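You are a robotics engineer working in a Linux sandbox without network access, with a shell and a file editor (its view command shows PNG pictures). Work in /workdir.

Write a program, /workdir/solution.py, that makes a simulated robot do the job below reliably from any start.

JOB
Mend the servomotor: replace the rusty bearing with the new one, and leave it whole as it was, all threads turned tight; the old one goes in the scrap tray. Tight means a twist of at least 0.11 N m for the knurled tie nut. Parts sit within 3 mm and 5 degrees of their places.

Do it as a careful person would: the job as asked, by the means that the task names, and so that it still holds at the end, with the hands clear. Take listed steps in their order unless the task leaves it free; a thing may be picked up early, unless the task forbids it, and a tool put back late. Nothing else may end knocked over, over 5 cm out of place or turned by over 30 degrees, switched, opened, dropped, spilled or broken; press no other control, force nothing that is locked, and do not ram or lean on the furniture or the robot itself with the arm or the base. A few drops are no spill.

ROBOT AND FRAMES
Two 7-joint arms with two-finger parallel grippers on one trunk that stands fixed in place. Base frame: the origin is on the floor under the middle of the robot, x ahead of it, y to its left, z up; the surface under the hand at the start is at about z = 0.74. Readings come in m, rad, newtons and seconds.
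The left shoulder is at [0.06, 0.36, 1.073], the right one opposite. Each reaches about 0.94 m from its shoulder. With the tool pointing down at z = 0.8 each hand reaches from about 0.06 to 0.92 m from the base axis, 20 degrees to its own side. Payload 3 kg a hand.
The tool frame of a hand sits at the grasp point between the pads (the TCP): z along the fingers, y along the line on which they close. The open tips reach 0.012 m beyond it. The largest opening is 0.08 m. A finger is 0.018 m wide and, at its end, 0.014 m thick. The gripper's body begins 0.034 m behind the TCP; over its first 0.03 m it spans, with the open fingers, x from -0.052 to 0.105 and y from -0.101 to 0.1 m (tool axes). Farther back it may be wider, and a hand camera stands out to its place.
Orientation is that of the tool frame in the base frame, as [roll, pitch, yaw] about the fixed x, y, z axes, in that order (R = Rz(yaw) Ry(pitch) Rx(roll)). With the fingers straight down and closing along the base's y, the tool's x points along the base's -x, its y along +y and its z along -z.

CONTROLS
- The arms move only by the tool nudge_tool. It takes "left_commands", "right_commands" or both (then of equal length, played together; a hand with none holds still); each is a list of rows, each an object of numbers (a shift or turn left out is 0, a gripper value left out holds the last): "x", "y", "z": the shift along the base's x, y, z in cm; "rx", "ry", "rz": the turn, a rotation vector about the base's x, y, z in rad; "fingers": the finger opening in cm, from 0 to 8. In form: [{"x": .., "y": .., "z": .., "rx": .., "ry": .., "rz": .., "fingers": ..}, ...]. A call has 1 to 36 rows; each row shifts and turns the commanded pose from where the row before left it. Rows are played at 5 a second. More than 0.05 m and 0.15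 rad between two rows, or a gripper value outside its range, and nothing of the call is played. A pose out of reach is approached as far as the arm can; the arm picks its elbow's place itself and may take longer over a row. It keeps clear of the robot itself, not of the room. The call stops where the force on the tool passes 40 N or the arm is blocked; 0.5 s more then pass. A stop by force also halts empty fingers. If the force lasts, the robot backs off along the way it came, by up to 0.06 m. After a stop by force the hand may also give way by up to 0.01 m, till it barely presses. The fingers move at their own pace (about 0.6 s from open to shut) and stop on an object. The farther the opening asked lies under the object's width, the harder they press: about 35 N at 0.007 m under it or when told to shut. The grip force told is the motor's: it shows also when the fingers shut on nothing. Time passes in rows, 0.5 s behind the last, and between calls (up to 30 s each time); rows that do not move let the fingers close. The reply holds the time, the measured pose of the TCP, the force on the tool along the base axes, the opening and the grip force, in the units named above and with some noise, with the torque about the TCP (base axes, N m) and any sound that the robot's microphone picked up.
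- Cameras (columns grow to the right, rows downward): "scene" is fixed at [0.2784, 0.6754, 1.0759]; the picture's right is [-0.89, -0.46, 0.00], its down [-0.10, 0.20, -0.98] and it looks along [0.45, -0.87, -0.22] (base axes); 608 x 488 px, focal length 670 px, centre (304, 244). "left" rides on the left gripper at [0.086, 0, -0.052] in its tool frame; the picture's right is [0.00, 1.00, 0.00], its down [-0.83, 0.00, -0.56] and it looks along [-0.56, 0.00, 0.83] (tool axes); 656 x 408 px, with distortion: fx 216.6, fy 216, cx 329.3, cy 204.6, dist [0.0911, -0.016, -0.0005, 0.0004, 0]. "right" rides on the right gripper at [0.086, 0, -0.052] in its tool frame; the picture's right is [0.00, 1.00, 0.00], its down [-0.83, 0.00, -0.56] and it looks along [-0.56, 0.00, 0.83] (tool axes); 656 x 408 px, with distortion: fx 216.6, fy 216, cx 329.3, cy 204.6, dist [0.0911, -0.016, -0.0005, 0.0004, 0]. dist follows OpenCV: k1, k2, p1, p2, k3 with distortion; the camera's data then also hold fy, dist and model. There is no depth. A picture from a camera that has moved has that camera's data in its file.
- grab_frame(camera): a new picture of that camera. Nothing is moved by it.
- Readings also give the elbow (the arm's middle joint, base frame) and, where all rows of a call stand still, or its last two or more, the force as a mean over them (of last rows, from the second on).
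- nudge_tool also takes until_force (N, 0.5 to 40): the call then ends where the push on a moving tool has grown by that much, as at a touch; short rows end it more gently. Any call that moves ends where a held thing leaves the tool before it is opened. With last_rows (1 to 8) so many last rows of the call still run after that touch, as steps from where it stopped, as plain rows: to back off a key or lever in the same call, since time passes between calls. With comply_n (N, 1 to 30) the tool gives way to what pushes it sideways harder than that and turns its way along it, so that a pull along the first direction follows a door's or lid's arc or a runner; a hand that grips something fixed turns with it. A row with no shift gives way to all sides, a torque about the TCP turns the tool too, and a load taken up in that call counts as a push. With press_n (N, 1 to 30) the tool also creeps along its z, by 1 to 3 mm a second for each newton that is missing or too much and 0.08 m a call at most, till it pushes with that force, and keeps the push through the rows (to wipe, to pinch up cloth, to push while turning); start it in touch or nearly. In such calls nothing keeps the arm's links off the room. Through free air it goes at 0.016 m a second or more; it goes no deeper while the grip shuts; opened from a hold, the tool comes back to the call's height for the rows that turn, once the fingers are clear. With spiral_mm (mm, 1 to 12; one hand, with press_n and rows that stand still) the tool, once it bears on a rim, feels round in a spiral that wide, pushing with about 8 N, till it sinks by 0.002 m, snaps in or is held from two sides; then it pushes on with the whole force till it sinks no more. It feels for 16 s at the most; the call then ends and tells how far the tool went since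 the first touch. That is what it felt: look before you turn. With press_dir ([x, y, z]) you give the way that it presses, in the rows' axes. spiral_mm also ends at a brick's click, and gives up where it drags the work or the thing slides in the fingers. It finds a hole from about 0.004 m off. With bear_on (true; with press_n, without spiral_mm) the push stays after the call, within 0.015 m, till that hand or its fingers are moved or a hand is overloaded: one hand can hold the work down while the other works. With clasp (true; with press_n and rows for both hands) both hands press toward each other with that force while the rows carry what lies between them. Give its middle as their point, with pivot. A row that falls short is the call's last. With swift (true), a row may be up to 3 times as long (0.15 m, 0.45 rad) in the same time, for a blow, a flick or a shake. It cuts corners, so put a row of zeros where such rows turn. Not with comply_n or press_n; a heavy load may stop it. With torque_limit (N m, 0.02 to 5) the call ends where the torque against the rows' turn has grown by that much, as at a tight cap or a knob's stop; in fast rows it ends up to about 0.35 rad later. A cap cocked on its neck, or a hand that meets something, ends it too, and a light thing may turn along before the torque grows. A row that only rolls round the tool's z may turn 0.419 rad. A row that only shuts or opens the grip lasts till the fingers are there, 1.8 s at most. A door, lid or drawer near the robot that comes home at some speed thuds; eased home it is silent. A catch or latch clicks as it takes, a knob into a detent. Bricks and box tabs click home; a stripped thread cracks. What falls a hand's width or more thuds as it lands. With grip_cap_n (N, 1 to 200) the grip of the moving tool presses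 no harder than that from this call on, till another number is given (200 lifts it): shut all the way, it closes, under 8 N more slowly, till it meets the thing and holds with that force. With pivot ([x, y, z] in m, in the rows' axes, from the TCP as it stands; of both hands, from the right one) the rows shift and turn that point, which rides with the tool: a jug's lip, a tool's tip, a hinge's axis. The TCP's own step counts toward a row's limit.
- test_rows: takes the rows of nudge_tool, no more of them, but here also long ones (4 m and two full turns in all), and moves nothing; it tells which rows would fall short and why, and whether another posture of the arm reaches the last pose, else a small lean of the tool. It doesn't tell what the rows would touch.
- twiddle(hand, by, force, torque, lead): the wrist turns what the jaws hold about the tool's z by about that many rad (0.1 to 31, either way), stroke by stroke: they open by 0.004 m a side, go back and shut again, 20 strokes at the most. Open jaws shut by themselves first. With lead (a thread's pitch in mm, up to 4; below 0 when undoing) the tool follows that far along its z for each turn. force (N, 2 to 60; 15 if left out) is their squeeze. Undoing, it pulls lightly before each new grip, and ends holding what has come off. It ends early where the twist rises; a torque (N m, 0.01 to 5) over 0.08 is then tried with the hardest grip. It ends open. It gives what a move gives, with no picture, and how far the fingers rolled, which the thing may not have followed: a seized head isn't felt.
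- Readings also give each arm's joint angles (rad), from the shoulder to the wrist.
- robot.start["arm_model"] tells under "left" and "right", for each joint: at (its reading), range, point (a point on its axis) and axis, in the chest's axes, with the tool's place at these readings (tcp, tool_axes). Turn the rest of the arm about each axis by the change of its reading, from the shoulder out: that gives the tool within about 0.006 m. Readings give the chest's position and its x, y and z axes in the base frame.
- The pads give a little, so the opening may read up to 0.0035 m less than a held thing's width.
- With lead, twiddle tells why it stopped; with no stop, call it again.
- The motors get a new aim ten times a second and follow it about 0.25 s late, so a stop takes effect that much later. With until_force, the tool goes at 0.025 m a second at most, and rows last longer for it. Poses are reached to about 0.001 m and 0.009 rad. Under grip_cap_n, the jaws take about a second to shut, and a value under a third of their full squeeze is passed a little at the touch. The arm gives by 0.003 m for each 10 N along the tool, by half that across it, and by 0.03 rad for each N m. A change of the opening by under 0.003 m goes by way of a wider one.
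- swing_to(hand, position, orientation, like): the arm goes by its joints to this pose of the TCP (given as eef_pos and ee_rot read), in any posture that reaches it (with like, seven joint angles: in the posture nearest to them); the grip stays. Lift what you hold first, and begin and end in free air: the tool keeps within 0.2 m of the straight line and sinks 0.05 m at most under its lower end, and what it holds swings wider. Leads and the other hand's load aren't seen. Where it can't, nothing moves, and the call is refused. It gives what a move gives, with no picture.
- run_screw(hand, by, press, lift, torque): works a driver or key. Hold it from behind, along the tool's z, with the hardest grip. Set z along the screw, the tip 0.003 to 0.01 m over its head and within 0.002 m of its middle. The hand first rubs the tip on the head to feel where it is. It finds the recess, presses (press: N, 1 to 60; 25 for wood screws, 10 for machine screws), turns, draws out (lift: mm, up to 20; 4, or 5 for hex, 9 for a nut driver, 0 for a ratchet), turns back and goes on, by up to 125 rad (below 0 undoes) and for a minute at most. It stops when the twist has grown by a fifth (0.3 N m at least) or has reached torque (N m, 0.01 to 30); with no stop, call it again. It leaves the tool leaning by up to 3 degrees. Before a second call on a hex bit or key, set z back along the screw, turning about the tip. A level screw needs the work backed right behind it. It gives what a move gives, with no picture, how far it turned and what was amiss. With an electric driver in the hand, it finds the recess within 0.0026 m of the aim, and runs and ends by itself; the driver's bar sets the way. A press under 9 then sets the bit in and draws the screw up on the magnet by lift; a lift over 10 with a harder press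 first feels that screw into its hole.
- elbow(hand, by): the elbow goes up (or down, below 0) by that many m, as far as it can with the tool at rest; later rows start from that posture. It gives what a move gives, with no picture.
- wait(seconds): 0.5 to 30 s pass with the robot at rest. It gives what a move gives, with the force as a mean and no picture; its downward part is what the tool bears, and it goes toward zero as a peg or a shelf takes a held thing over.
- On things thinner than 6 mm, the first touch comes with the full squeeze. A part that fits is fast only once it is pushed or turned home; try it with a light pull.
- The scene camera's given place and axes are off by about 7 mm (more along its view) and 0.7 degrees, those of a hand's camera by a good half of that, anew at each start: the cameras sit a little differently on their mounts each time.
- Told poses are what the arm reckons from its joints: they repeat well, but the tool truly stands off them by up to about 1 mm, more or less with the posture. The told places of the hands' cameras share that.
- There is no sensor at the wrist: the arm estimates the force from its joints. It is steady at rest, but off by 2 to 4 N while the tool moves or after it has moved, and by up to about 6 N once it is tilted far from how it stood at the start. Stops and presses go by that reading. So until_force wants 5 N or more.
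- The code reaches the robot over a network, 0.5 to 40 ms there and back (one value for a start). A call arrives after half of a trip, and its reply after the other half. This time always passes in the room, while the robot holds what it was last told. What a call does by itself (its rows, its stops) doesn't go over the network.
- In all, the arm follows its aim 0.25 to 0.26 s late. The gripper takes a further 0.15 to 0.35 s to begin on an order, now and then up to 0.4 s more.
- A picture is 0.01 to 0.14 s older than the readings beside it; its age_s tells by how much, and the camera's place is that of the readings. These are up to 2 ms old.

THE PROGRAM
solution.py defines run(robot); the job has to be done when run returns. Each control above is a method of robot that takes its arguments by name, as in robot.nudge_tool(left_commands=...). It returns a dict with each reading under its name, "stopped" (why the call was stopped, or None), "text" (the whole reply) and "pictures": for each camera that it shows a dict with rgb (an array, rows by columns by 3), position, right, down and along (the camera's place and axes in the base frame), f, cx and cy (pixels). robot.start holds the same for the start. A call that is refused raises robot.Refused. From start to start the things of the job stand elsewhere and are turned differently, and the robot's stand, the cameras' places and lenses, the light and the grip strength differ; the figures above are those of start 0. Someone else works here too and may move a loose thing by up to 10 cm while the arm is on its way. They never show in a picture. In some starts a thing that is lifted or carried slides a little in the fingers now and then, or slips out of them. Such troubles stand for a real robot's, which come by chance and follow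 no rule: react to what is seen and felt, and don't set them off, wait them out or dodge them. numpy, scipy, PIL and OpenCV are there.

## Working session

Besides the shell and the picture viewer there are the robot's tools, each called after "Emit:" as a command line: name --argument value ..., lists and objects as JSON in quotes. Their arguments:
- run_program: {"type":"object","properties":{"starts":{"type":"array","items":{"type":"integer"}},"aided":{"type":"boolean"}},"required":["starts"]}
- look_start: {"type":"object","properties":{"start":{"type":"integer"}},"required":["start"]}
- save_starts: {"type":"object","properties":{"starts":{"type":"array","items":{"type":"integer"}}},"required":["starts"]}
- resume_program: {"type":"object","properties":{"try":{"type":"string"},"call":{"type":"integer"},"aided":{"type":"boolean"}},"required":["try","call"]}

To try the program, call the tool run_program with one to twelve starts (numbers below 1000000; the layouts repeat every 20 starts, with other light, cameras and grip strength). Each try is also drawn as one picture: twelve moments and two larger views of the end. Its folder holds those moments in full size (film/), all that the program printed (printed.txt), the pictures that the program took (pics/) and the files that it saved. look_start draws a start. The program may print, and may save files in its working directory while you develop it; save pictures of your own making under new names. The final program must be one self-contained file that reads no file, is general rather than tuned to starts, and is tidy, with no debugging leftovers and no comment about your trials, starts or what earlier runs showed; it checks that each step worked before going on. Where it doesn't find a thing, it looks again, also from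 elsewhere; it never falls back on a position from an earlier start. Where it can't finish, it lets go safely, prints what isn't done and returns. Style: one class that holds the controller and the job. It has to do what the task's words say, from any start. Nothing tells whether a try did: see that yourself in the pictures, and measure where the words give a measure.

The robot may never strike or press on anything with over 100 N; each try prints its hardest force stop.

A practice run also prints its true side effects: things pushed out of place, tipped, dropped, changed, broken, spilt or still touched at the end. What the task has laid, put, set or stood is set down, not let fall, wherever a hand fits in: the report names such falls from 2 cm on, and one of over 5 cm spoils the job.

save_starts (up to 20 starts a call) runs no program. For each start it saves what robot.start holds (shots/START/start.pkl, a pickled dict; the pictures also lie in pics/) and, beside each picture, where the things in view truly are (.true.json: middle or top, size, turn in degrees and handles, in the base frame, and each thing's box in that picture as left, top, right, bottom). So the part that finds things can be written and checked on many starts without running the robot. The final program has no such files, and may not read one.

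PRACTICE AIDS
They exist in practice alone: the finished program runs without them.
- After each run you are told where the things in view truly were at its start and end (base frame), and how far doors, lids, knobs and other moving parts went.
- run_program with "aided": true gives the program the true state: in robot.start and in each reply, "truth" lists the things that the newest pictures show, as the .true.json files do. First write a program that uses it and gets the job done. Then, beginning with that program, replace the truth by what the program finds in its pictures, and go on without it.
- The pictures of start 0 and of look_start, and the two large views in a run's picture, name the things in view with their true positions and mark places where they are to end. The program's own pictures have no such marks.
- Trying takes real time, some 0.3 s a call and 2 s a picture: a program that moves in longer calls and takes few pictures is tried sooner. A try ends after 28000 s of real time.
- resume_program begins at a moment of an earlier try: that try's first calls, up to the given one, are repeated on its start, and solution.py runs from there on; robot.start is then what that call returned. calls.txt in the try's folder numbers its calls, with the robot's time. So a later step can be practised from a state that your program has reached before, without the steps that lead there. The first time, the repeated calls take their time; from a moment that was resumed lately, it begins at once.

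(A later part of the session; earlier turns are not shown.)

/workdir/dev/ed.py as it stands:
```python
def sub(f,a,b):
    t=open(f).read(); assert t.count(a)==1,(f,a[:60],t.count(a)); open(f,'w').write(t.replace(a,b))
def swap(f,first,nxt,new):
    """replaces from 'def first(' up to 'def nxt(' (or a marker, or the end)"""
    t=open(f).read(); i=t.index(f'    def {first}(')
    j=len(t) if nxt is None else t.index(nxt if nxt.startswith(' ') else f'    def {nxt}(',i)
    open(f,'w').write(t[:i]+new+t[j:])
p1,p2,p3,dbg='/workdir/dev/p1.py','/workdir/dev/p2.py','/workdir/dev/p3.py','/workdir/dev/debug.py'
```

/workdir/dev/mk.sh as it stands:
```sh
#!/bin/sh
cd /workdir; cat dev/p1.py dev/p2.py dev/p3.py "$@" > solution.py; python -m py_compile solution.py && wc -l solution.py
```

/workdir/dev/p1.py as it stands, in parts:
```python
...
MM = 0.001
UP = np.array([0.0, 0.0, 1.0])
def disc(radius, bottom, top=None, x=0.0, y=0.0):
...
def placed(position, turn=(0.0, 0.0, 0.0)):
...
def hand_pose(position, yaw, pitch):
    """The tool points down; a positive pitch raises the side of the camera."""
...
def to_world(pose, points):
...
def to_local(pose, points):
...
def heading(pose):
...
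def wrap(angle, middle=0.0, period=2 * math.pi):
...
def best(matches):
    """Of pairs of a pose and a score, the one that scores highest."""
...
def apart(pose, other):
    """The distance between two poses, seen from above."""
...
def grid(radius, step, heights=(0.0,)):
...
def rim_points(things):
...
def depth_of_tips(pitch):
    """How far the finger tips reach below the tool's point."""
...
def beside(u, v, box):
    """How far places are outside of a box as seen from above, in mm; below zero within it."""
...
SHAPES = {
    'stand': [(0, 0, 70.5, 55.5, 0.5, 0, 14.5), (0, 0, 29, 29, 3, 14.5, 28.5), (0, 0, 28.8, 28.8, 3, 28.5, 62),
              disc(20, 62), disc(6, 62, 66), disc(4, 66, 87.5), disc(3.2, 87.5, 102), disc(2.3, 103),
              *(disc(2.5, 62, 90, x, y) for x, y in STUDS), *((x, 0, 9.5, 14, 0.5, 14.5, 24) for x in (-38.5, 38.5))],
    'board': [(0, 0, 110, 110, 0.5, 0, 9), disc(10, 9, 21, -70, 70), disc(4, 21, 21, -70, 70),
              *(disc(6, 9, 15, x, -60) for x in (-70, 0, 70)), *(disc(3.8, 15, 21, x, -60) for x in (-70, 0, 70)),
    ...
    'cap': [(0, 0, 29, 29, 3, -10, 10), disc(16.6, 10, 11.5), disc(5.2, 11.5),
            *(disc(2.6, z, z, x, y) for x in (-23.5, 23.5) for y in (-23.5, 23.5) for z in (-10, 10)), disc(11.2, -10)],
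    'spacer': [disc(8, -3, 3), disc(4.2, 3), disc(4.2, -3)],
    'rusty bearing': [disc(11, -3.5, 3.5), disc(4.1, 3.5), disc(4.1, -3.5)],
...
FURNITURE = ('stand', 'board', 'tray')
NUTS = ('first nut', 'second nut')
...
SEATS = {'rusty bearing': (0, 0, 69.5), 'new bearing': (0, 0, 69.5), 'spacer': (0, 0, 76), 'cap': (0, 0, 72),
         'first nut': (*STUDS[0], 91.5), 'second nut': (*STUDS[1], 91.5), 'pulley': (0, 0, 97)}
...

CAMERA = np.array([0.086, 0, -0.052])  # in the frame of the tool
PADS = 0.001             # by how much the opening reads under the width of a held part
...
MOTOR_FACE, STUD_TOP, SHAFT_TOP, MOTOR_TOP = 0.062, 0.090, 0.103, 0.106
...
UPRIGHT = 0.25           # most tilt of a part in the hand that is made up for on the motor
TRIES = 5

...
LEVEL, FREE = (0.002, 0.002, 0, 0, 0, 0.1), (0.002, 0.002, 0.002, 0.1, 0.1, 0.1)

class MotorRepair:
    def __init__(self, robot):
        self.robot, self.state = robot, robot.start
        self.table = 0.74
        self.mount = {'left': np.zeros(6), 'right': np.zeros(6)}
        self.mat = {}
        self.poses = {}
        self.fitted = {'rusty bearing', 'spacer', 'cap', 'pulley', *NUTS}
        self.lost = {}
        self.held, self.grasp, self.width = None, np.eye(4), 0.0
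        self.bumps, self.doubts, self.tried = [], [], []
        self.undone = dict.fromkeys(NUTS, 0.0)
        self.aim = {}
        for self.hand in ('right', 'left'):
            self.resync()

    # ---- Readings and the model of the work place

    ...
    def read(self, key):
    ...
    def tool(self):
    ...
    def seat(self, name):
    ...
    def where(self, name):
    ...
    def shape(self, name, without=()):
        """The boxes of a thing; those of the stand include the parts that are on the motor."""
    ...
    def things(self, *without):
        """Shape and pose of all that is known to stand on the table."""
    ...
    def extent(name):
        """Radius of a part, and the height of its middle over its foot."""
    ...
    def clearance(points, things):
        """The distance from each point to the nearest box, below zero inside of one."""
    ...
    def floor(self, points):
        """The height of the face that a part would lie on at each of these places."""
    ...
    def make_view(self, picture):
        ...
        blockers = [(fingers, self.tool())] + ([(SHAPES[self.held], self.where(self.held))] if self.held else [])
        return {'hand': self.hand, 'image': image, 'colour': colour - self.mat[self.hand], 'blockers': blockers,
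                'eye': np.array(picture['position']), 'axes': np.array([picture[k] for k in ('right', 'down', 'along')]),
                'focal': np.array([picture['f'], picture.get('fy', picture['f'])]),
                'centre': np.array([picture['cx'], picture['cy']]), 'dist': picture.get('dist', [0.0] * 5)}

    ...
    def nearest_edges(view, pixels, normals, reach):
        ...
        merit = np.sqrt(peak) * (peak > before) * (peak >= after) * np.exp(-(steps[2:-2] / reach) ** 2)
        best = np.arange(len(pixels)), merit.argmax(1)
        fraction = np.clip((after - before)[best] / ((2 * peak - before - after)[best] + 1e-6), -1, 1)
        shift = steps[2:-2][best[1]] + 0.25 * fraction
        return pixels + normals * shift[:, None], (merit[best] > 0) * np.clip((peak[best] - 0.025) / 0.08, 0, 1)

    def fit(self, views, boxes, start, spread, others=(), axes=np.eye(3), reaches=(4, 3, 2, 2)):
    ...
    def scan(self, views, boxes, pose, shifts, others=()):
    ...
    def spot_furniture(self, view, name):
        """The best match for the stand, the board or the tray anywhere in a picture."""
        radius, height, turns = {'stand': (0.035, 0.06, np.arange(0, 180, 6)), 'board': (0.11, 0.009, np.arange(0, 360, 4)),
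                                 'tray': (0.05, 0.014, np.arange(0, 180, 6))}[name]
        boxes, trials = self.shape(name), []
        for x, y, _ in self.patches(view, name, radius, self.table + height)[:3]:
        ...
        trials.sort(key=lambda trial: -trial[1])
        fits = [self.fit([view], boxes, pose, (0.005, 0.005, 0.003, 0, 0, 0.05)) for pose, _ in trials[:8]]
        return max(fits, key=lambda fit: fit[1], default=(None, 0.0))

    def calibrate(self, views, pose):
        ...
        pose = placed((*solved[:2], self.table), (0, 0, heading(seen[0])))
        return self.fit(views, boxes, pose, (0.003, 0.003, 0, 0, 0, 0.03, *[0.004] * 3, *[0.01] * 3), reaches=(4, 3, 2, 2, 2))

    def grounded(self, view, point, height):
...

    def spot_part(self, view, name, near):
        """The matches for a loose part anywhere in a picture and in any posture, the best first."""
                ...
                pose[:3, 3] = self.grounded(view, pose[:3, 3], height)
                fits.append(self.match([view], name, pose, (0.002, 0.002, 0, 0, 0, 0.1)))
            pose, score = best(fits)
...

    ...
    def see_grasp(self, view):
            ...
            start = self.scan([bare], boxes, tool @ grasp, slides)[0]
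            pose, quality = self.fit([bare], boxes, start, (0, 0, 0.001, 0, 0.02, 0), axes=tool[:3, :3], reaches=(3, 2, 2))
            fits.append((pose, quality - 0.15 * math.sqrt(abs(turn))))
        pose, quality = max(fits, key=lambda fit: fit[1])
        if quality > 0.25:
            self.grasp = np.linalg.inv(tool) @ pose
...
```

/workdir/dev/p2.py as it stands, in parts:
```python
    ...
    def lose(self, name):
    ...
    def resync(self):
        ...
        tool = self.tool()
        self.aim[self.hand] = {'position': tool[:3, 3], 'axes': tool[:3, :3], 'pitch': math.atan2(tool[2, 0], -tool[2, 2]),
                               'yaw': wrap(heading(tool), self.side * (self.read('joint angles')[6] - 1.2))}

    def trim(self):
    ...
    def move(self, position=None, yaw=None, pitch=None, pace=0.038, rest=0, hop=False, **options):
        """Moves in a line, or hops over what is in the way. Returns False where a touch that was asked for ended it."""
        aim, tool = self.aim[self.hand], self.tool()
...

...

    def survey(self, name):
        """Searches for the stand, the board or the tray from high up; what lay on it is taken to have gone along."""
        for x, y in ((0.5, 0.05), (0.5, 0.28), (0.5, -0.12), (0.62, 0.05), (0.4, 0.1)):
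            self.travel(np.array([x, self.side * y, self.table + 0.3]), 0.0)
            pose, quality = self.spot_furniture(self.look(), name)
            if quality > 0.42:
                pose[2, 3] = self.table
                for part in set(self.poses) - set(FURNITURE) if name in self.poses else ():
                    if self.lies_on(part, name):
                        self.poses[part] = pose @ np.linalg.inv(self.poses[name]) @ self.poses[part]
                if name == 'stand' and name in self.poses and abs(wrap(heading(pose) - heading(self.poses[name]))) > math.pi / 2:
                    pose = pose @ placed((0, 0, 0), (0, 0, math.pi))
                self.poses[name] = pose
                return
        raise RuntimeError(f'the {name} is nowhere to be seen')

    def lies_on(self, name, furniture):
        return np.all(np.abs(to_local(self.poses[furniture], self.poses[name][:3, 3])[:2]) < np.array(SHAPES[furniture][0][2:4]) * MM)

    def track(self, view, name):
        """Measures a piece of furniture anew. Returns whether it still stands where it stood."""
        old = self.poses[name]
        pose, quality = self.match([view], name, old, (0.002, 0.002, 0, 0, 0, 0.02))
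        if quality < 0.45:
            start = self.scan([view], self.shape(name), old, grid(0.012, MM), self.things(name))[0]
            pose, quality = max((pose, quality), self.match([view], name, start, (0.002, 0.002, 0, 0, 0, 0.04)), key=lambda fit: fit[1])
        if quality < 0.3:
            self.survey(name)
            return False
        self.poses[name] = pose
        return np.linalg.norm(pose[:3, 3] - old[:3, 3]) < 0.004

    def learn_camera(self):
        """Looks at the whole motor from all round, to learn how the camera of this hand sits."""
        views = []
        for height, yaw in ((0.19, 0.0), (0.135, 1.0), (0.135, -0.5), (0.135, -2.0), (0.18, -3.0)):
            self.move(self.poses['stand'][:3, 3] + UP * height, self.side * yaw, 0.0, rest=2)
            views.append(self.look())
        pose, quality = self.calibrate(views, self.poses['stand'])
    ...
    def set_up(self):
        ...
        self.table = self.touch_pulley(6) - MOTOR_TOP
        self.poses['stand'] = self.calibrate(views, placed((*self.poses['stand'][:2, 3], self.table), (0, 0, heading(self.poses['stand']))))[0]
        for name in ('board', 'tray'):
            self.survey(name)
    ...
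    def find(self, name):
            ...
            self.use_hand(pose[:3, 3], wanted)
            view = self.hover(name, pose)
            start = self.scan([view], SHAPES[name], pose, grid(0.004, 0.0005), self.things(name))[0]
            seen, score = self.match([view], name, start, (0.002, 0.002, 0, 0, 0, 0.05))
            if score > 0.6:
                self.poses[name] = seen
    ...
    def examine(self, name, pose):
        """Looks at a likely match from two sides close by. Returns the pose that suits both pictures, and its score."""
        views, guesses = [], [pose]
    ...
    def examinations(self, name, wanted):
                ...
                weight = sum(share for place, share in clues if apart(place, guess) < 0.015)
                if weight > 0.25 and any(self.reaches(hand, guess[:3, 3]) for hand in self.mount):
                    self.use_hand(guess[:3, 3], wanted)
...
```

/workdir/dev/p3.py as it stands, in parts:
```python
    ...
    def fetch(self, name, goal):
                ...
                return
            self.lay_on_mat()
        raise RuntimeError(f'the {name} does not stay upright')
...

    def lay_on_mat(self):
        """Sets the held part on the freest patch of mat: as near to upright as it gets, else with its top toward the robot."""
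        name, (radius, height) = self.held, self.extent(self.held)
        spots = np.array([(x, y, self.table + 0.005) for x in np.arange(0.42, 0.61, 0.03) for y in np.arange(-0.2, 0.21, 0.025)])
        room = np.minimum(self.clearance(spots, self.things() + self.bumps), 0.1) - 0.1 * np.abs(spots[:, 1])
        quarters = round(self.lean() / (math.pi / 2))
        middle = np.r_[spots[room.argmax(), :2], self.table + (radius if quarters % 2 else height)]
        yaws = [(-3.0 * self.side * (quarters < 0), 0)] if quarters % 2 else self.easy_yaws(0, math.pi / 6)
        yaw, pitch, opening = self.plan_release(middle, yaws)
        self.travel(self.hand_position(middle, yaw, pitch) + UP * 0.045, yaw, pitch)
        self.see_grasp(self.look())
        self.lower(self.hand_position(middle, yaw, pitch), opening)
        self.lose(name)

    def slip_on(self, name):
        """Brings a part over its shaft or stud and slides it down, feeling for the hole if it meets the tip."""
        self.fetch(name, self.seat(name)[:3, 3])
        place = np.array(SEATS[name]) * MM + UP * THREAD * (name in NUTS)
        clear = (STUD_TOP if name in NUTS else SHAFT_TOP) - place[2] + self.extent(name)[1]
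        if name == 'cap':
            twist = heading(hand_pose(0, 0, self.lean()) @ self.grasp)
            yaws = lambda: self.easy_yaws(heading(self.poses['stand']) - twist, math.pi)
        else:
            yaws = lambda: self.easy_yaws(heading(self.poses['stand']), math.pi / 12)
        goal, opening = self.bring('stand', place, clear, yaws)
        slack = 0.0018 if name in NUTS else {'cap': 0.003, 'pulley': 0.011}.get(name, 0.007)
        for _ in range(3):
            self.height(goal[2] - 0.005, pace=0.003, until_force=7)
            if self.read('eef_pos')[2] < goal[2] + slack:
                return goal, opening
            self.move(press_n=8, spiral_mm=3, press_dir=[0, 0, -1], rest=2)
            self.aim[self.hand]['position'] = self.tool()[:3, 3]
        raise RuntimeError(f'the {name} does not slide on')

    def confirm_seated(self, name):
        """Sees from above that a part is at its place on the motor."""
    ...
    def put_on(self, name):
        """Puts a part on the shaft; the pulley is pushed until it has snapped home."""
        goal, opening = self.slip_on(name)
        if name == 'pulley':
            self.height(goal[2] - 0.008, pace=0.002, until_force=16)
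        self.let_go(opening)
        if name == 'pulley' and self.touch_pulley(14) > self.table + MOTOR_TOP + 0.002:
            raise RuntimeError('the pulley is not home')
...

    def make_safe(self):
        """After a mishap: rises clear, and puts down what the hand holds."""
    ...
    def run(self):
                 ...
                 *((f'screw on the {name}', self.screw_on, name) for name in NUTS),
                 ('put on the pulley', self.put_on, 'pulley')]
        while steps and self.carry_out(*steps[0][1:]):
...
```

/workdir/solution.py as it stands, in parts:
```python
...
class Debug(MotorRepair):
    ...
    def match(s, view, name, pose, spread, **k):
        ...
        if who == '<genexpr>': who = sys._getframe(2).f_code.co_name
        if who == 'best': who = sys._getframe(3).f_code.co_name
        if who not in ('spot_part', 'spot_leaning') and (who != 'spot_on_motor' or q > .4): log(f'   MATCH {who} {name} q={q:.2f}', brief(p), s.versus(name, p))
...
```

```bash
cd /workdir; cp dev/p1.py dev/p1.bak; cp dev/p2.py dev/p2.bak; cp dev/p3.py dev/p3.bak; cat > /tmp/e.py <<'E'
exec(open('dev/ed.py').read())
# ---- p1
sub(p1,'''        self.table = 0.74
        self.mount = {'left': np.zeros(6), 'right': np.zeros(6)}
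        self.mat = {}
        self.poses = {}
        self.fitted = {'rusty bearing', 'spacer', 'cap', 'pulley', *NUTS}
        self.lost = {}
        self.held, self.grasp, self.width = None, np.eye(4), 0.0
        self.bumps, self.doubts, self.tried = [], [], []
        self.undone = dict.fromkeys(NUTS, 0.0)
        self.aim = {}
        for self.hand in ('right', 'left'):
            self.resync()
''','''        self.table = 0.74
        self.mount = {hand: np.zeros(6) for hand in HANDS}  # shift and turn of each camera on its mount
        self.mat = {}                                       # colour of the mat in each camera
        self.poses = {}                                     # the furniture, and the loose parts that are known
        self.fitted = set(SEATS) - {'new bearing'}          # the parts on the motor
        self.lost = {}                                      # the last known pose of each missing part
        self.held, self.grasp, self.width = None, np.eye(4), 0.0
        self.bumps, self.doubts, self.tried = [], [], []    # obstacles felt, matches that were empty, grips tried
        self.undone = dict.fromkeys(NUTS, 0.0)              # how far each nut has been unscrewed
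        self.aim = {}                                       # the commanded pose of each hand
        for hand in HANDS:
            self.hand = hand
            self.resync()
''')
sub(p1,'''class MotorRepair:
''','''class MotorRepair:
    """Controller and job. A check that fails raises RuntimeError, upon which its step is started afresh."""

''')
t=open(p1).read(); i=t.index('CAMERA = '); j=t.index('TRIES = 5')
open(p1,'w').write(t[:i]+'''MOTOR_FACE, STUD_TOP, SHAFT_TOP, MOTOR_TOP = 0.062, 0.090, 0.103, 0.106  # heights over the table
THREAD = 0.005                         # from a loose nut on its stud down to the cap
THREAD_TURN = 43.0                     # radians over that way

HANDS = ('right', 'left')
CAMERA = np.array([0.086, 0, -0.052])  # in the frame of the tool
PADS = 0.001                           # by how much the opening reads under the width of a held part
TIPS = 0.012                           # from the tool's point to the finger tips
HIGH, LOW = 0.145, 0.065               # height of the tool over the table on its ways, at the motor and away from it
WRIST = (-3.23, 1.66)                  # range of the last joint, less a margin
EASY = [0, 0, 0, 2.2, 0, 1.0, 0]       # joint angles with the elbow up and the shoulder untwisted
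REACH = 0.79                           # from a shoulder, seen from above
LEAN, STEEP = 0.58, 0.9                # most pitch for setting down, and the pitch for gripping a toppled part
UPRIGHT = 0.25                         # most tilt of a part in the hand that is made up for on the motor
'''+t[j:])
sub(p1,'''        best = np.arange(len(pixels)), merit.argmax(1)
        fraction = np.clip((after - before)[best] / ((2 * peak - before - after)[best] + 1e-6), -1, 1)
        shift = steps[2:-2][best[1]] + 0.25 * fraction
        return pixels + normals * shift[:, None], (merit[best] > 0) * np.clip((peak[best] - 0.025) / 0.08, 0, 1)
''','''        chosen = np.arange(len(pixels)), merit.argmax(1)
        fraction = np.clip((after - before)[chosen] / ((2 * peak - before - after)[chosen] + 1e-6), -1, 1)
        shift = steps[2:-2][chosen[1]] + 0.25 * fraction
        return pixels + normals * shift[:, None], (merit[chosen] > 0) * np.clip((peak[chosen] - 0.025) / 0.08, 0, 1)
''')
sub(p1,'''            *(disc(2.6, z, z, x, y) for x in (-23.5, 23.5) for y in (-23.5, 23.5) for z in (-10, 10)), disc(11.2, -10)],''',
'''            *(disc(2.6, z, z, x, y) for x in (-23.5, 23.5) for y in (-23.5, 23.5) for z in (-10, 10)),
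            disc(11.2, -10)],''')
sub(p1,'''        return {'hand': self.hand, 'image': image, 'colour': colour - self.mat[self.hand], 'blockers': blockers,
                'eye': np.array(picture['position']), 'axes': np.array([picture[k] for k in ('right', 'down', 'along')]),
''','''        return {'hand': self.hand, 'image': image, 'colour': colour - self.mat[self.hand], 'blockers': blockers,
                'eye': np.array(picture['position']),
                'axes': np.array([picture[axis] for axis in ('right', 'down', 'along')]),
''')
sub(p1,'''        radius, height, turns = {'stand': (0.035, 0.06, np.arange(0, 180, 6)), 'board': (0.11, 0.009, np.arange(0, 360, 4)),
                                 'tray': (0.05, 0.014, np.arange(0, 180, 6))}[name]
''','''        radius, height, turns = {'stand': (0.035, 0.06, range(0, 180, 6)), 'board': (0.11, 0.009, range(0, 360, 4)),
                                 'tray': (0.05, 0.014, range(0, 180, 6))}[name]
''')
sub(p1,'''        fits = [self.fit([view], boxes, pose, (0.005, 0.005, 0.003, 0, 0, 0.05)) for pose, _ in trials[:8]]
        return max(fits, key=lambda fit: fit[1], default=(None, 0.0))
''','''        return best(self.fit([view], boxes, pose, (0.005, 0.005, 0.003, 0, 0, 0.05)) for pose, _ in trials[:8])
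''')
sub(p1,'''        return self.fit(views, boxes, pose, (0.003, 0.003, 0, 0, 0, 0.03, *[0.004] * 3, *[0.01] * 3), reaches=(4, 3, 2, 2, 2))
''','''        spread = (0.003, 0.003, 0, 0, 0, 0.03, *[0.004] * 3, *[0.01] * 3)
        return self.fit(views, boxes, pose, spread, reaches=(4, 3, 2, 2, 2))
''')
sub(p1,"fits.append(self.match([view], name, pose, (0.002, 0.002, 0, 0, 0, 0.1)))","fits.append(self.match([view], name, pose, LEVEL))")
sub(p1,'''            pose, quality = self.fit([bare], boxes, start, (0, 0, 0.001, 0, 0.02, 0), axes=tool[:3, :3], reaches=(3, 2, 2))
''','''            pose, quality = self.fit([bare], boxes, start, (0, 0, 0.001, 0, 0.02, 0), (), tool[:3, :3], (3, 2, 2))
''')
sub(p1,"        pose, quality = max(fits, key=lambda fit: fit[1])\n","        pose, quality = best(fits)\n")
sub(p1,'''    def spot_part(self, view, name, near):''','''    def recognise(self, view, name, pose):
        """The match for a part that is expected to stand within a few mm of a pose."""
        start = self.scan([view], SHAPES[name], pose, grid(0.004, 0.0005), self.things(name))[0]
        return self.match([view], name, start, (0.002, 0.002, 0, 0, 0, 0.05))

    def spot_part(self, view, name, near):''')
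# ---- p2
sub(p2,'''        self.aim[self.hand] = {'position': tool[:3, 3], 'axes': tool[:3, :3], 'pitch': math.atan2(tool[2, 0], -tool[2, 2]),
                               'yaw': wrap(heading(tool), self.side * (self.read('joint angles')[6] - 1.2))}
''','''        yaw = wrap(heading(tool), self.side * (self.read('joint angles')[6] - 1.2))
        pitch = math.atan2(tool[2, 0], -tool[2, 2])
        self.aim[self.hand] = {'position': tool[:3, 3], 'axes': tool[:3, :3], 'pitch': pitch, 'yaw': yaw}
''')
sub(p2,'"""Moves in a line, or hops over what is in the way. Returns False where a touch that was asked for ended it."""','"""Moves in a line, or hops over what is in the way. Returns False where an expected touch ended the move."""')
swap(p2,'survey','learn_camera','''    def survey(self, name):
        """Searches for the stand, the board or the tray from high up."""
        for x, y in ((0.5, 0.05), (0.5, 0.28), (0.5, -0.12), (0.62, 0.05), (0.4, 0.1)):
            self.travel(np.array([x, self.side * y, self.table + 0.3]), 0.0)
            pose, quality = self.spot_furniture(self.look(), name)
            if quality > 0.42:
                self.relocate(name, placed((*pose[:2, 3], self.table), (0, 0, heading(pose))))
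                return
        raise RuntimeError(f'the {name} is nowhere to be seen')

    def relocate(self, name, pose):
        """Notes a new pose for a piece of furniture; what lay on it is taken to have gone along."""
        if name in self.poses:
            old = self.poses[name]
            if name != 'board' and abs(wrap(heading(pose) - heading(old))) > math.pi / 2:
                pose = pose @ placed(0, (0, 0, math.pi))
            for part in set(self.poses) - set(FURNITURE):
                if self.lies_on(part, name):
                    self.poses[part] = pose @ np.linalg.inv(old) @ self.poses[part]
        self.poses[name] = pose

    def lies_on(self, name, furniture):
        return beside(*to_local(self.poses[furniture], self.poses[name][:3, 3])[:2] / MM, SHAPES[furniture][0]) < 0

    def track(self, view, name):
        """Measures a piece of furniture anew. Returns whether it still stands where it stood."""
        old = self.poses[name]
        pose, quality = self.match([view], name, old, (0.002, 0.002, 0, 0, 0, 0.02))
        if quality < 0.45:
            start = self.scan([view], self.shape(name), old, grid(0.012, MM), self.things(name))[0]
            pose, quality = best([(pose, quality), self.match([view], name, start, (0.002, 0.002, 0, 0, 0, 0.04))])
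        if quality < 0.3:
            self.survey(name)
            return False
        self.poses[name] = pose
        return apart(pose, old) < 0.004

''')
sub(p2,'''        self.poses['stand'] = self.calibrate(views, placed((*self.poses['stand'][:2, 3], self.table), (0, 0, heading(self.poses['stand']))))[0]
''','''        self.poses['stand'][2, 3] = self.table
        self.poses['stand'] = self.calibrate(views, self.poses['stand'])[0]
''')
sub(p2,'''            view = self.hover(name, pose)
            start = self.scan([view], SHAPES[name], pose, grid(0.004, 0.0005), self.things(name))[0]
            seen, score = self.match([view], name, start, (0.002, 0.002, 0, 0, 0, 0.05))
''','''            seen, score = self.recognise(self.hover(name, pose), name, pose)
''')
sub(p2,'"""Looks at a likely match from two sides close by. Returns the pose that suits both pictures, and its score."""','"""Looks closely at a likely match from two sides. Returns the pose that suits both pictures, and its score."""')
sub(p2,"for hand in self.mount)","for hand in HANDS)")
# ---- p3
swap(p3,'bring','let_go','''    def bring(self, furniture, place, clear, period, twist=0.0):
        """Carries the held part to this clear height over a place on the furniture, looking at both on arrival.

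        The hand is turned against the furniture by the twist and any multiple of the period. Returns the
        opening to let go with.
        """
        for _ in range(4):
            middle = to_world(self.poses[furniture], place)
            yaws = self.easy_yaws(heading(self.poses[furniture]) + twist, period)
            yaw, pitch, _ = self.plan_release(middle, yaws)
            self.travel(self.hand_position(middle, yaw, pitch) + UP * (clear + 0.016), yaw, pitch)
            view = self.look()
            self.see_grasp(view)
            if self.track(view, furniture):
                middle = to_world(self.poses[furniture], place)
                yaw = wrap(heading(self.poses[furniture]) + twist, yaw, period)
                yaw, pitch, opening = self.plan_release(middle, [(yaw, 0.0)])
                self.move(self.hand_position(middle, yaw, pitch) + UP * (clear + 0.005), yaw, pitch, pace=0.01)
                return opening
        raise RuntimeError(f'the {furniture} does not stay in place')

    def part_over(self, level):
        """How high the middle of the held part is over a level."""
        return self.where(self.held)[2, 3] - level

    def air_below(self):
        """How far the hand can sink before the held part or the finger tips touch the face beneath."""
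        position = self.tool()[:3, 3]
        foot = rim_points([(SHAPES[self.held], self.where(self.held))])[:, 2].min()
        return min(foot, position[2] - depth_of_tips(self.aim[self.hand]['pitch'])) - self.floor(position)

''')
swap(p3,'lower','park','''    def lower(self, opening):
        """Lowers the held part until it or the finger tips touch down, and lets it go."""
        level = self.read('eef_pos')[2] - self.air_below()
        if self.height(level + 0.006, pace=0.005, until_force=7):
            self.height(level - 0.006, pace=0.002, until_force=6)
        if self.air_below() > 0.0045:
            self.see_grasp(self.look())
        if self.air_below() > 0.0045 and not self.bumps:
            self.bumps.append(([disc(15, -30, 0)], placed(self.where(self.held)[:3, 3])))
            raise RuntimeError(f'something is in the way of the {self.held}')
        self.height(self.read('eef_pos')[2] + 0.0007)
        self.let_go(opening)

    def set_down(self, furniture, spot):
        """Stands the held part on the board or in the tray, and sees that it is there."""
        name, height = self.held, self.extent(self.held)[1]
        place = np.r_[spot, SHAPES[furniture][0][6]] * MM + UP * height
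        self.lower(self.bring(furniture, place, 0.02, math.pi / 2 if name == 'cap' else math.pi / 18))
        pose = placed(np.r_[self.poses[name][:2, 3], self.table + place[2]], (0, 0, heading(self.poses[name])))
        self.poses[name], score = self.recognise(self.look(), name, pose)
        if score < 0.55:
            raise RuntimeError(f'the {name} is not where it was set down')

''')
swap(p3,'lay_on_mat','confirm_seated','''    def lay_on_mat(self):
        """Sets the held part on the freest patch of mat: upright if it can be, else with its top toward the robot."""
        name, (radius, height) = self.held, self.extent(self.held)
        spots = np.array([(x, y, self.table + 0.005)
                          for x in np.arange(0.42, 0.61, 0.03) for y in np.arange(-0.2, 0.21, 0.025)])
        room = np.minimum(self.clearance(spots, self.things() + self.bumps), 0.1) - 0.1 * np.abs(spots[:, 1])
        quarters = round(self.lean() / (math.pi / 2))
        middle = np.r_[spots[room.argmax(), :2], self.table + (radius if quarters % 2 else height)]
        yaws = [(-3.0 * self.side * (quarters < 0), 0)] if quarters % 2 else self.easy_yaws(0, math.pi / 6)
        yaw, pitch, opening = self.plan_release(middle, yaws)
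        self.travel(self.hand_position(middle, yaw, pitch) + UP * 0.045, yaw, pitch)
        self.see_grasp(self.look())
        self.lower(opening)
        self.lose(name)

    def slip_on(self, name):
        """Slides a part down its shaft or stud, feeling for the hole if it meets the tip. Returns the opening."""
        self.fetch(name, self.seat(name)[:3, 3])
        place = np.array(SEATS[name]) * MM + UP * THREAD * (name in NUTS)
        clear = (STUD_TOP if name in NUTS else SHAFT_TOP) - place[2] + self.extent(name)[1]
        twist = -heading(hand_pose(0, 0, self.lean()) @ self.grasp)
        opening = self.bring('stand', place, clear, math.pi if name == 'cap' else math.pi / 12, twist)
        level = self.table + place[2]
        slack = 0.0018 if name in NUTS else {'cap': 0.003, 'pulley': 0.011}.get(name, 0.007)
        for _ in range(3):
            self.height(self.read('eef_pos')[2] - self.part_over(level) - 0.005, pace=0.003, until_force=7)
            if self.part_over(level) > slack:
                self.see_grasp(self.look())
            if self.part_over(level) <= slack:
                return opening
            self.move(press_n=8, spiral_mm=3, press_dir=[0, 0, -1], rest=2)
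            self.aim[self.hand]['position'] = self.tool()[:3, 3]
        raise RuntimeError(f'the {name} does not slide on')

''')
sub(p3,'''        goal, opening = self.slip_on(name)
        if name == 'pulley':
            self.height(goal[2] - 0.008, pace=0.002, until_force=16)
''','''        opening = self.slip_on(name)
        if name == 'pulley':
            way = self.part_over(self.seat(name)[2, 3]) + 0.008
            self.height(self.read('eef_pos')[2] - way, pace=0.002, until_force=16)
''')
sub(p3,'''    def make_safe(self):''','''    def check_scrap(self, name):
        """Sees that a part is still in the tray, and takes it there again if it is not."""
        self.use_hand(self.poses['tray'][:3, 3], 'right')
        self.survey('tray')
        self.find(name)
        if not self.lies_on(name, 'tray'):
            self.scrap(name)

    def make_safe(self):''')
sub(p3,'''                 ('put on the pulley', self.put_on, 'pulley')]''','''                 ('put on the pulley', self.put_on, 'pulley'),
                 ('see that the rusty bearing is in the tray', self.check_scrap, 'rusty bearing')]''')
sub(dbg,"        if who == 'best': who","        if who == 'recognise': who = sys._getframe(2).f_code.co_name\n        if who == 'best': who")
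E
python /tmp/e.py && dev/mk.sh && awk 'length>120{print FILENAME": "FNR": "length}' solution.py; python -m pyflakes solution.py; python -m pycodestyle --max-line-length=120 solution.py | head
```

```text
1333 solution.py
python3.13: No module named pyflakes
python3.13: No module named pycodestyle
```

```bash
cd /workdir; cat > dev/lint.py <<'E'
import ast,re,sys
src=open('solution.py').read(); tree=ast.parse(src)
for n in ast.walk(tree):
    if isinstance(n,ast.FunctionDef):
        if len(re.findall(r'\b'+n.name+r'\b',src))<2: print('unused def',n.name)
        st={x.id for x in ast.walk(n) if isinstance(x,ast.Name) and isinstance(x.ctx,ast.Store)}|{a.arg for a in n.args.args}
        ld={x.id for x in ast.walk(n) if isinstance(x,ast.Name) and isinstance(x.ctx,ast.Load)}
        u=st-ld-{'_','self'}
        if u: print(n.name,'unused',u)
        top={t.name for t in tree.body if isinstance(t,ast.FunctionDef)}
        if st&top: print(n.name,'shadows',st&top)
        if not ast.get_docstring(n): print('  nodoc',n.name,end=';')
for n in tree.body:
    if isinstance(n,ast.Assign):
        for x in ast.walk(n):
            if isinstance(x,ast.Name) and isinstance(x.ctx,ast.Store) and x.id.isupper() and len(re.findall(r'\b'+x.id+r'\b',src))<2: print('unused',x.id)
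for i,l in enumerate(src.split('\n')):
    if len(l)>120 or l!=l.rstrip(): print('line',i+1)
E
python dev/lint.py; dev/mk.sh dev/debug.py dev/drops.py
```

```text
  nodoc disc;  nodoc placed;  nodoc turned;  nodoc shifted;  nodoc to_world;  nodoc to_local;  nodoc heading;  nodoc tilt;  nodoc wrap;  nodoc circle;  nodoc grid;  nodoc rim_points;  nodoc run;unused def __init__
  nodoc __init__;  nodoc side;  nodoc read;  nodoc tool;  nodoc seat;  nodoc where;  nodoc make_view;  nodoc project;  nodoc height;  nodoc grip;  nodoc reaches;  nodoc look;  nodoc lies_on;  nodoc run;  nodoc moved;  nodoc misses;1444 solution.py
```

Emit:
run_program --starts '[3,14,34,35]' --aided true

```text
start 3: the program ran to its end; ended at 988 s after 611 calls; force stops 0; side effects: none; picture: runs/026_start3/film.png
truly, at the start (base frame, m): motor service stand middle [0.528, -0.06, 0.785], turned -71.0 degrees; new bearing middle [0.548, 0.21, 0.758], turned -100.0 degrees; motor front cap middle [0.528, -0.06, 0.813], turned -71.0 degrees; knurled tie nut middle [0.543, -0.03, 0.831], turned -71.0 degrees; knurled tie nut middle [0.514, -0.09, 0.831], turned -71.0 degrees; belt pulley middle [0.528, -0.06, 0.837], turned -71.0 degrees; scrap tray top [0.596, -0.253, 0.744], turned -127.0 degrees; motor parts board middle [0.62, 0.268, 0.75], turned -100.0 degrees; scrap tray middle [0.596, -0.253, 0.752], turned -127.0 degrees; servomotor leaflet middle [0.884, 0.036, 0.873], turned -87.0 degrees
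truly, at the end (base frame, m): motor service stand middle [0.529, -0.06, 0.785], turned -71.0 degrees; motor rotor middle [0.529, -0.06, 0.801], turned -71.0 degrees; motor front cap middle [0.529, -0.06, 0.813], turned -71.0 degrees; knurled tie nut middle [0.543, -0.031, 0.831], turned -149.0 degrees; knurled tie nut middle [0.514, -0.09, 0.831], turned -120.0 degrees; belt pulley middle [0.529, -0.06, 0.837], turned -7.0 degrees; rusty bearing middle [0.596, -0.254, 0.747], turned -88.0 degrees; scrap tray top [0.596, -0.253, 0.744], turned -127.0 degrees; scrap tray middle [0.596, -0.253, 0.752], turned -127.0 degrees; motor parts board middle [0.62, 0.268, 0.75], turned -100.0 degrees
The servomotor is mended.
t 988.4 looks 70 drops 6

start 14: the program ran to its end; ended at 1193 s after 768 calls; force stops 0; side effects: none; picture: runs/026_start14/film.png
truly, at the start (base frame, m): motor service stand middle [0.578, 0.083, 0.785], turned -113.0 degrees; new bearing middle [0.62, 0.239, 0.758], turned -79.0 degrees; motor front cap middle [0.578, 0.083, 0.813], turned -113.0 degrees; knurled tie nut middle [0.609, 0.095, 0.831], turned -113.0 degrees; knurled tie nut middle [0.547, 0.07, 0.831], turned -113.0 degrees; belt pulley middle [0.578, 0.083, 0.837], turned -113.0 degrees; scrap tray top [0.665, -0.211, 0.744], turned -69.0 degrees; scrap tray middle [0.665, -0.211, 0.752], turned -69.0 degrees; motor parts board middle [0.666, 0.319, 0.75], turned -79.0 degrees
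truly, at the end (base frame, m): motor service stand middle [0.577, 0.083, 0.785], turned -113.0 degrees; motor rotor middle [0.577, 0.083, 0.801], turned -113.0 degrees; motor front cap middle [0.577, 0.083, 0.813], turned -113.0 degrees; knurled tie nut middle [0.608, 0.095, 0.831], turned 114.0 degrees; knurled tie nut middle [0.547, 0.07, 0.831], turned 178.0 degrees; belt pulley middle [0.577, 0.083, 0.837], turned -89.0 degrees; rusty bearing middle [0.664, -0.209, 0.747], turned -111.0 degrees; scrap tray top [0.665, -0.211, 0.744], turned -69.0 degrees; motor parts board middle [0.666, 0.319, 0.75], turned -79.0 degrees; blue shop towel middle [0.619, 0.582, 0.756], its own corners [[0.639, 0.569, 0.741], [0.676, 0.634, 0.756], [0.671, 0.625, 0.763], [0.545, 0.496, 0.741]], 27% lying open; scrap tray middle [0.665, -0.211, 0.752], turned -69.0 degrees
the spacer is not seen at its place at 500 s
the fingers do not close on the second nut at 866 s
The servomotor is mended.
t 1192.9 looks 96 drops 6

start 34: the program ran to its end; ended at 1083 s after 697 calls; force stops 1, the hardest at 40 N; side effects: none; picture: runs/026_start34/film.png
truly, at the start (base frame, m): motor service stand middle [0.578, 0.083, 0.785], turned -113.0 degrees; new bearing middle [0.62, 0.239, 0.758], turned -79.0 degrees; motor front cap middle [0.578, 0.083, 0.813], turned -113.0 degrees; knurled tie nut middle [0.609, 0.095, 0.831], turned -113.0 degrees; knurled tie nut middle [0.547, 0.07, 0.831], turned -113.0 degrees; belt pulley middle [0.578, 0.083, 0.837], turned -113.0 degrees; scrap tray top [0.665, -0.211, 0.744], turned -69.0 degrees; scrap tray middle [0.665, -0.211, 0.752], turned -69.0 degrees; motor parts board middle [0.666, 0.319, 0.75],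 turned -79.0 degrees
truly, at the end (base frame, m): motor service stand middle [0.577, 0.083, 0.785], turned -113.0 degrees; motor rotor middle [0.577, 0.083, 0.801], turned -113.0 degrees; motor front cap middle [0.578, 0.083, 0.813], turned -113.0 degrees; knurled tie nut middle [0.608, 0.096, 0.831], turned 155.0 degrees; knurled tie nut middle [0.547, 0.071, 0.831], turned 137.0 degrees; belt pulley middle [0.577, 0.083, 0.837], turned 42.0 degrees; rusty bearing middle [0.664, -0.208, 0.747], turned -114.0 degrees; scrap tray top [0.665, -0.211, 0.744], turned -69.0 degrees; motor parts board middle [0.666, 0.319, 0.75], turned -79.0 degrees; blue shop towel middle [0.619, 0.582, 0.756], its own corners [[0.639, 0.569, 0.741], [0.676, 0.634, 0.756], [0.671, 0.625, 0.763], [0.545, 0.496, 0.741]], 27% lying open; scrap tray middle [0.665, -0.211, 0.752], turned -69.0 degrees
The servomotor is mended.
t 1083.0 looks 81 drops 6

start 35: the program ran to its end; ended at 1106 s after 686 calls; force stops 0; side effects: none; picture: runs/026_start35/film.png
truly, at the start (base frame, m): motor service stand middle [0.655, -0.022, 0.785], turned -77.0 degrees; new bearing middle [0.597, 0.243, 0.758], turned -87.0 degrees; motor front cap middle [0.655, -0.022, 0.813], turned -77.0 degrees; knurled tie nut middle [0.673, 0.006, 0.831], turned -77.0 degrees; knurled tie nut middle [0.637, -0.05, 0.831], turned -77.0 degrees; belt pulley middle [0.655, -0.022, 0.837], turned -77.0 degrees; scrap tray top [0.653, -0.202, 0.744], turned -87.0 degrees; motor parts board middle [0.653, 0.317, 0.75], turned -87.0 degrees; scrap tray middle [0.653, -0.202, 0.752], turned -87.0 degrees; servomotor leaflet middle [0.934, 0.092, 0.873], turned -83.0 degrees
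truly, at the end (base frame, m): motor service stand middle [0.655, -0.022, 0.785], turned -78.0 degrees; motor rotor middle [0.656, -0.022, 0.801], turned -77.0 degrees; motor front cap middle [0.656, -0.022, 0.813], turned -78.0 degrees; knurled tie nut middle [0.673, 0.006, 0.831], turned -53.0 degrees; knurled tie nut middle [0.638, -0.05, 0.831], turned -108.0 degrees; belt pulley middle [0.656, -0.022, 0.837], turned -20.0 degrees; rusty bearing middle [0.649, -0.202, 0.747], turned -75.0 degrees; scrap tray top [0.653, -0.202, 0.744], turned -87.0 degrees; motor parts board middle [0.653, 0.317, 0.75], turned -87.0 degrees; blue shop towel middle [0.619, 0.582, 0.756], its own corners [[0.639, 0.569, 0.741], [0.676, 0.634, 0.756], [0.671, 0.625, 0.763], [0.545, 0.496, 0.741]], 27% lying open; scrap tray middle [0.653, -0.202, 0.752], turned -87.0 degrees
The servomotor is mended.
t 1106.5 looks 81 drops 5
```

```bash
cd /workdir; grep -n "40\b.*N\|passed\|blocked\|over the limit" runs/026_start34/log.txt | cut -c1-260 | head; grep -n "^##" runs/026_start34/log.txt | cut -c1-150; grep -n "stopped\|force" runs/026_start34/calls.txt | grep -v until_force | head -5 | cut -c1-300
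```

```text
921:lower {'until_force': 6} t=1014.3 p=[414.4 -25.1 754.6] e=[-0.3  0.4  6.5] yaw=0 pitch=-33 F=[-0.2, 0.5, 0.6] w=0.0192 g=24.9 q7=1.972 stopped in row 6 (left hand): the force on the tool passed its limit at 40 N (the readings are from after the stop); the 
1:## STEP set_up
48:## STEP take_off pulley
63:## DROP pulley 5
65:## TROUBLE the pulley slipped out of the fingers
67:## search pulley
96:## EXAM pulley q=0.77 [660.4 287.7 756.7] h=-180 t=180 err=[-0.6 -0.3 -1.3] true yaw=14.0 tilt=180
97:## FOUND pulley [660.4 287.7 756.7] h=-180 t=180 err=[-0.6 -0.3 -1.3] true yaw=14.0 tilt=180
98:## STEP take_off first nut
167:## STEP take_off second nut
236:## STEP take_off cap
263:## STEP take_off spacer
277:## DROP spacer 6
279:## TROUBLE the spacer slipped out of the fingers
281:## search spacer
311:## EXAM spacer q=0.78 [574.5 268.4 751.1] h=0 t=1 err=[-0.5 -0.6 -0.9] true yaw=-112.0 tilt=0
312:## FOUND spacer [574.5 268.4 751.1] h=0 t=1 err=[-0.5 -0.6 -0.9] true yaw=-112.0 tilt=0
313:## STEP scrap rusty bearing
342:## STEP put_on new bearing
359:## DROP new bearing 1
361:## TROUBLE the new bearing slipped out of the fingers
364:## search new bearing
394:## EXAM new bearing q=0.69 [619.4 238.2 757.6] h=0 t=0 err=[-0.6  0.2 -0.4] true yaw=-79.0 tilt=0
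395:## FOUND new bearing [619.4 238.2 757.6] h=0 t=0 err=[-0.6  0.2 -0.4] true yaw=-79.0 tilt=0
416:## STEP put_on spacer
442:## STEP put_on cap
468:## STEP screw_on first nut
482:## DROP first nut 7
484:## TROUBLE the first nut slipped out of the fingers
486:## search first nut
515:## EXAM first nut q=0.77 [554.3 137.5 765.8] h=-180 t=179 err=[-0.7 -0.5  0.8] true yaw=-122.0 tilt=180
516:## FOUND first nut [554.3 137.5 765.8] h=-180 t=179 err=[-0.7 -0.5  0.8] true yaw=-122.0 tilt=180
540:## search first nut
562:## EXAM first nut q=0.76 [421.2 -25.4 748.9] h=-90 t=177 err=[-0.8 -0.4 -0.1] true yaw=-66.0 tilt=180
563:## FOUND first nut [421.2 -25.4 748.9] h=-90 t=177 err=[-0.8 -0.4 -0.1] true yaw=-66.0 tilt=180
573:## DROP first nut 3
575:## TROUBLE the first nut slipped out of the fingers
577:## search first nut
606:## EXAM first nut q=0.74 [394.7 -35.9 746.7] h=-225 t=89 err=[-0.3  0.1 -1.3] true yaw=-46.0 tilt=90
607:## FOUND first nut [394.7 -35.9 746.7] h=-225 t=89 err=[-0.3  0.1 -1.3] true yaw=-46.0 tilt=90
619:## DROP first nut 2
621:## TROUBLE the first nut slipped out of the fingers
624:## search first nut
653:## EXAM first nut q=0.71 [394.2 -35.8 747.4] h=-228 t=89 err=[-0.8  0.2 -0.6] true yaw=-47.0 tilt=90
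654:## FOUND first nut [394.2 -35.8 747.4] h=-228 t=89 err=[-0.8  0.2 -0.6] true yaw=-47.0 tilt=90
677:## search first nut
699:## EXAM first nut q=0.87 [418.1 -25.  748.4] h=-0 t=1 err=[-0.9  0.  -0.6] true yaw=161.0 tilt=0
700:## FOUND first nut [418.1 -25.  748.4] h=-0 t=1 err=[-0.9  0.  -0.6] true yaw=161.0 tilt=0
776:## STEP screw_on second nut
857:## STEP put_on pulley
883:## search pulley
905:## EXAM pulley q=0.83 [422.6 -25.9 749.3] h=-263 t=90 err=[-1.4  0.1 -0.7] true yaw=97.0 tilt=90
906:## FOUND pulley [422.6 -25.9 749.3] h=-263 t=90 err=[-1.4  0.1 -0.7] true yaw=97.0 tilt=90
925:## search pulley
945:## EXAM pulley q=0.88 [418.8 -25.6 747.9] h=-0 t=2 err=[-0.2  0.4 -1.1] true yaw=-10.0 tilt=0
946:## FOUND pulley [418.8 -25.6 747.9] h=-0 t=2 err=[-0.2  0.4 -1.1] true yaw=-10.0 tilt=0
975:## STEP check_scrap rusty bearing
991:## STEP withdraw
```

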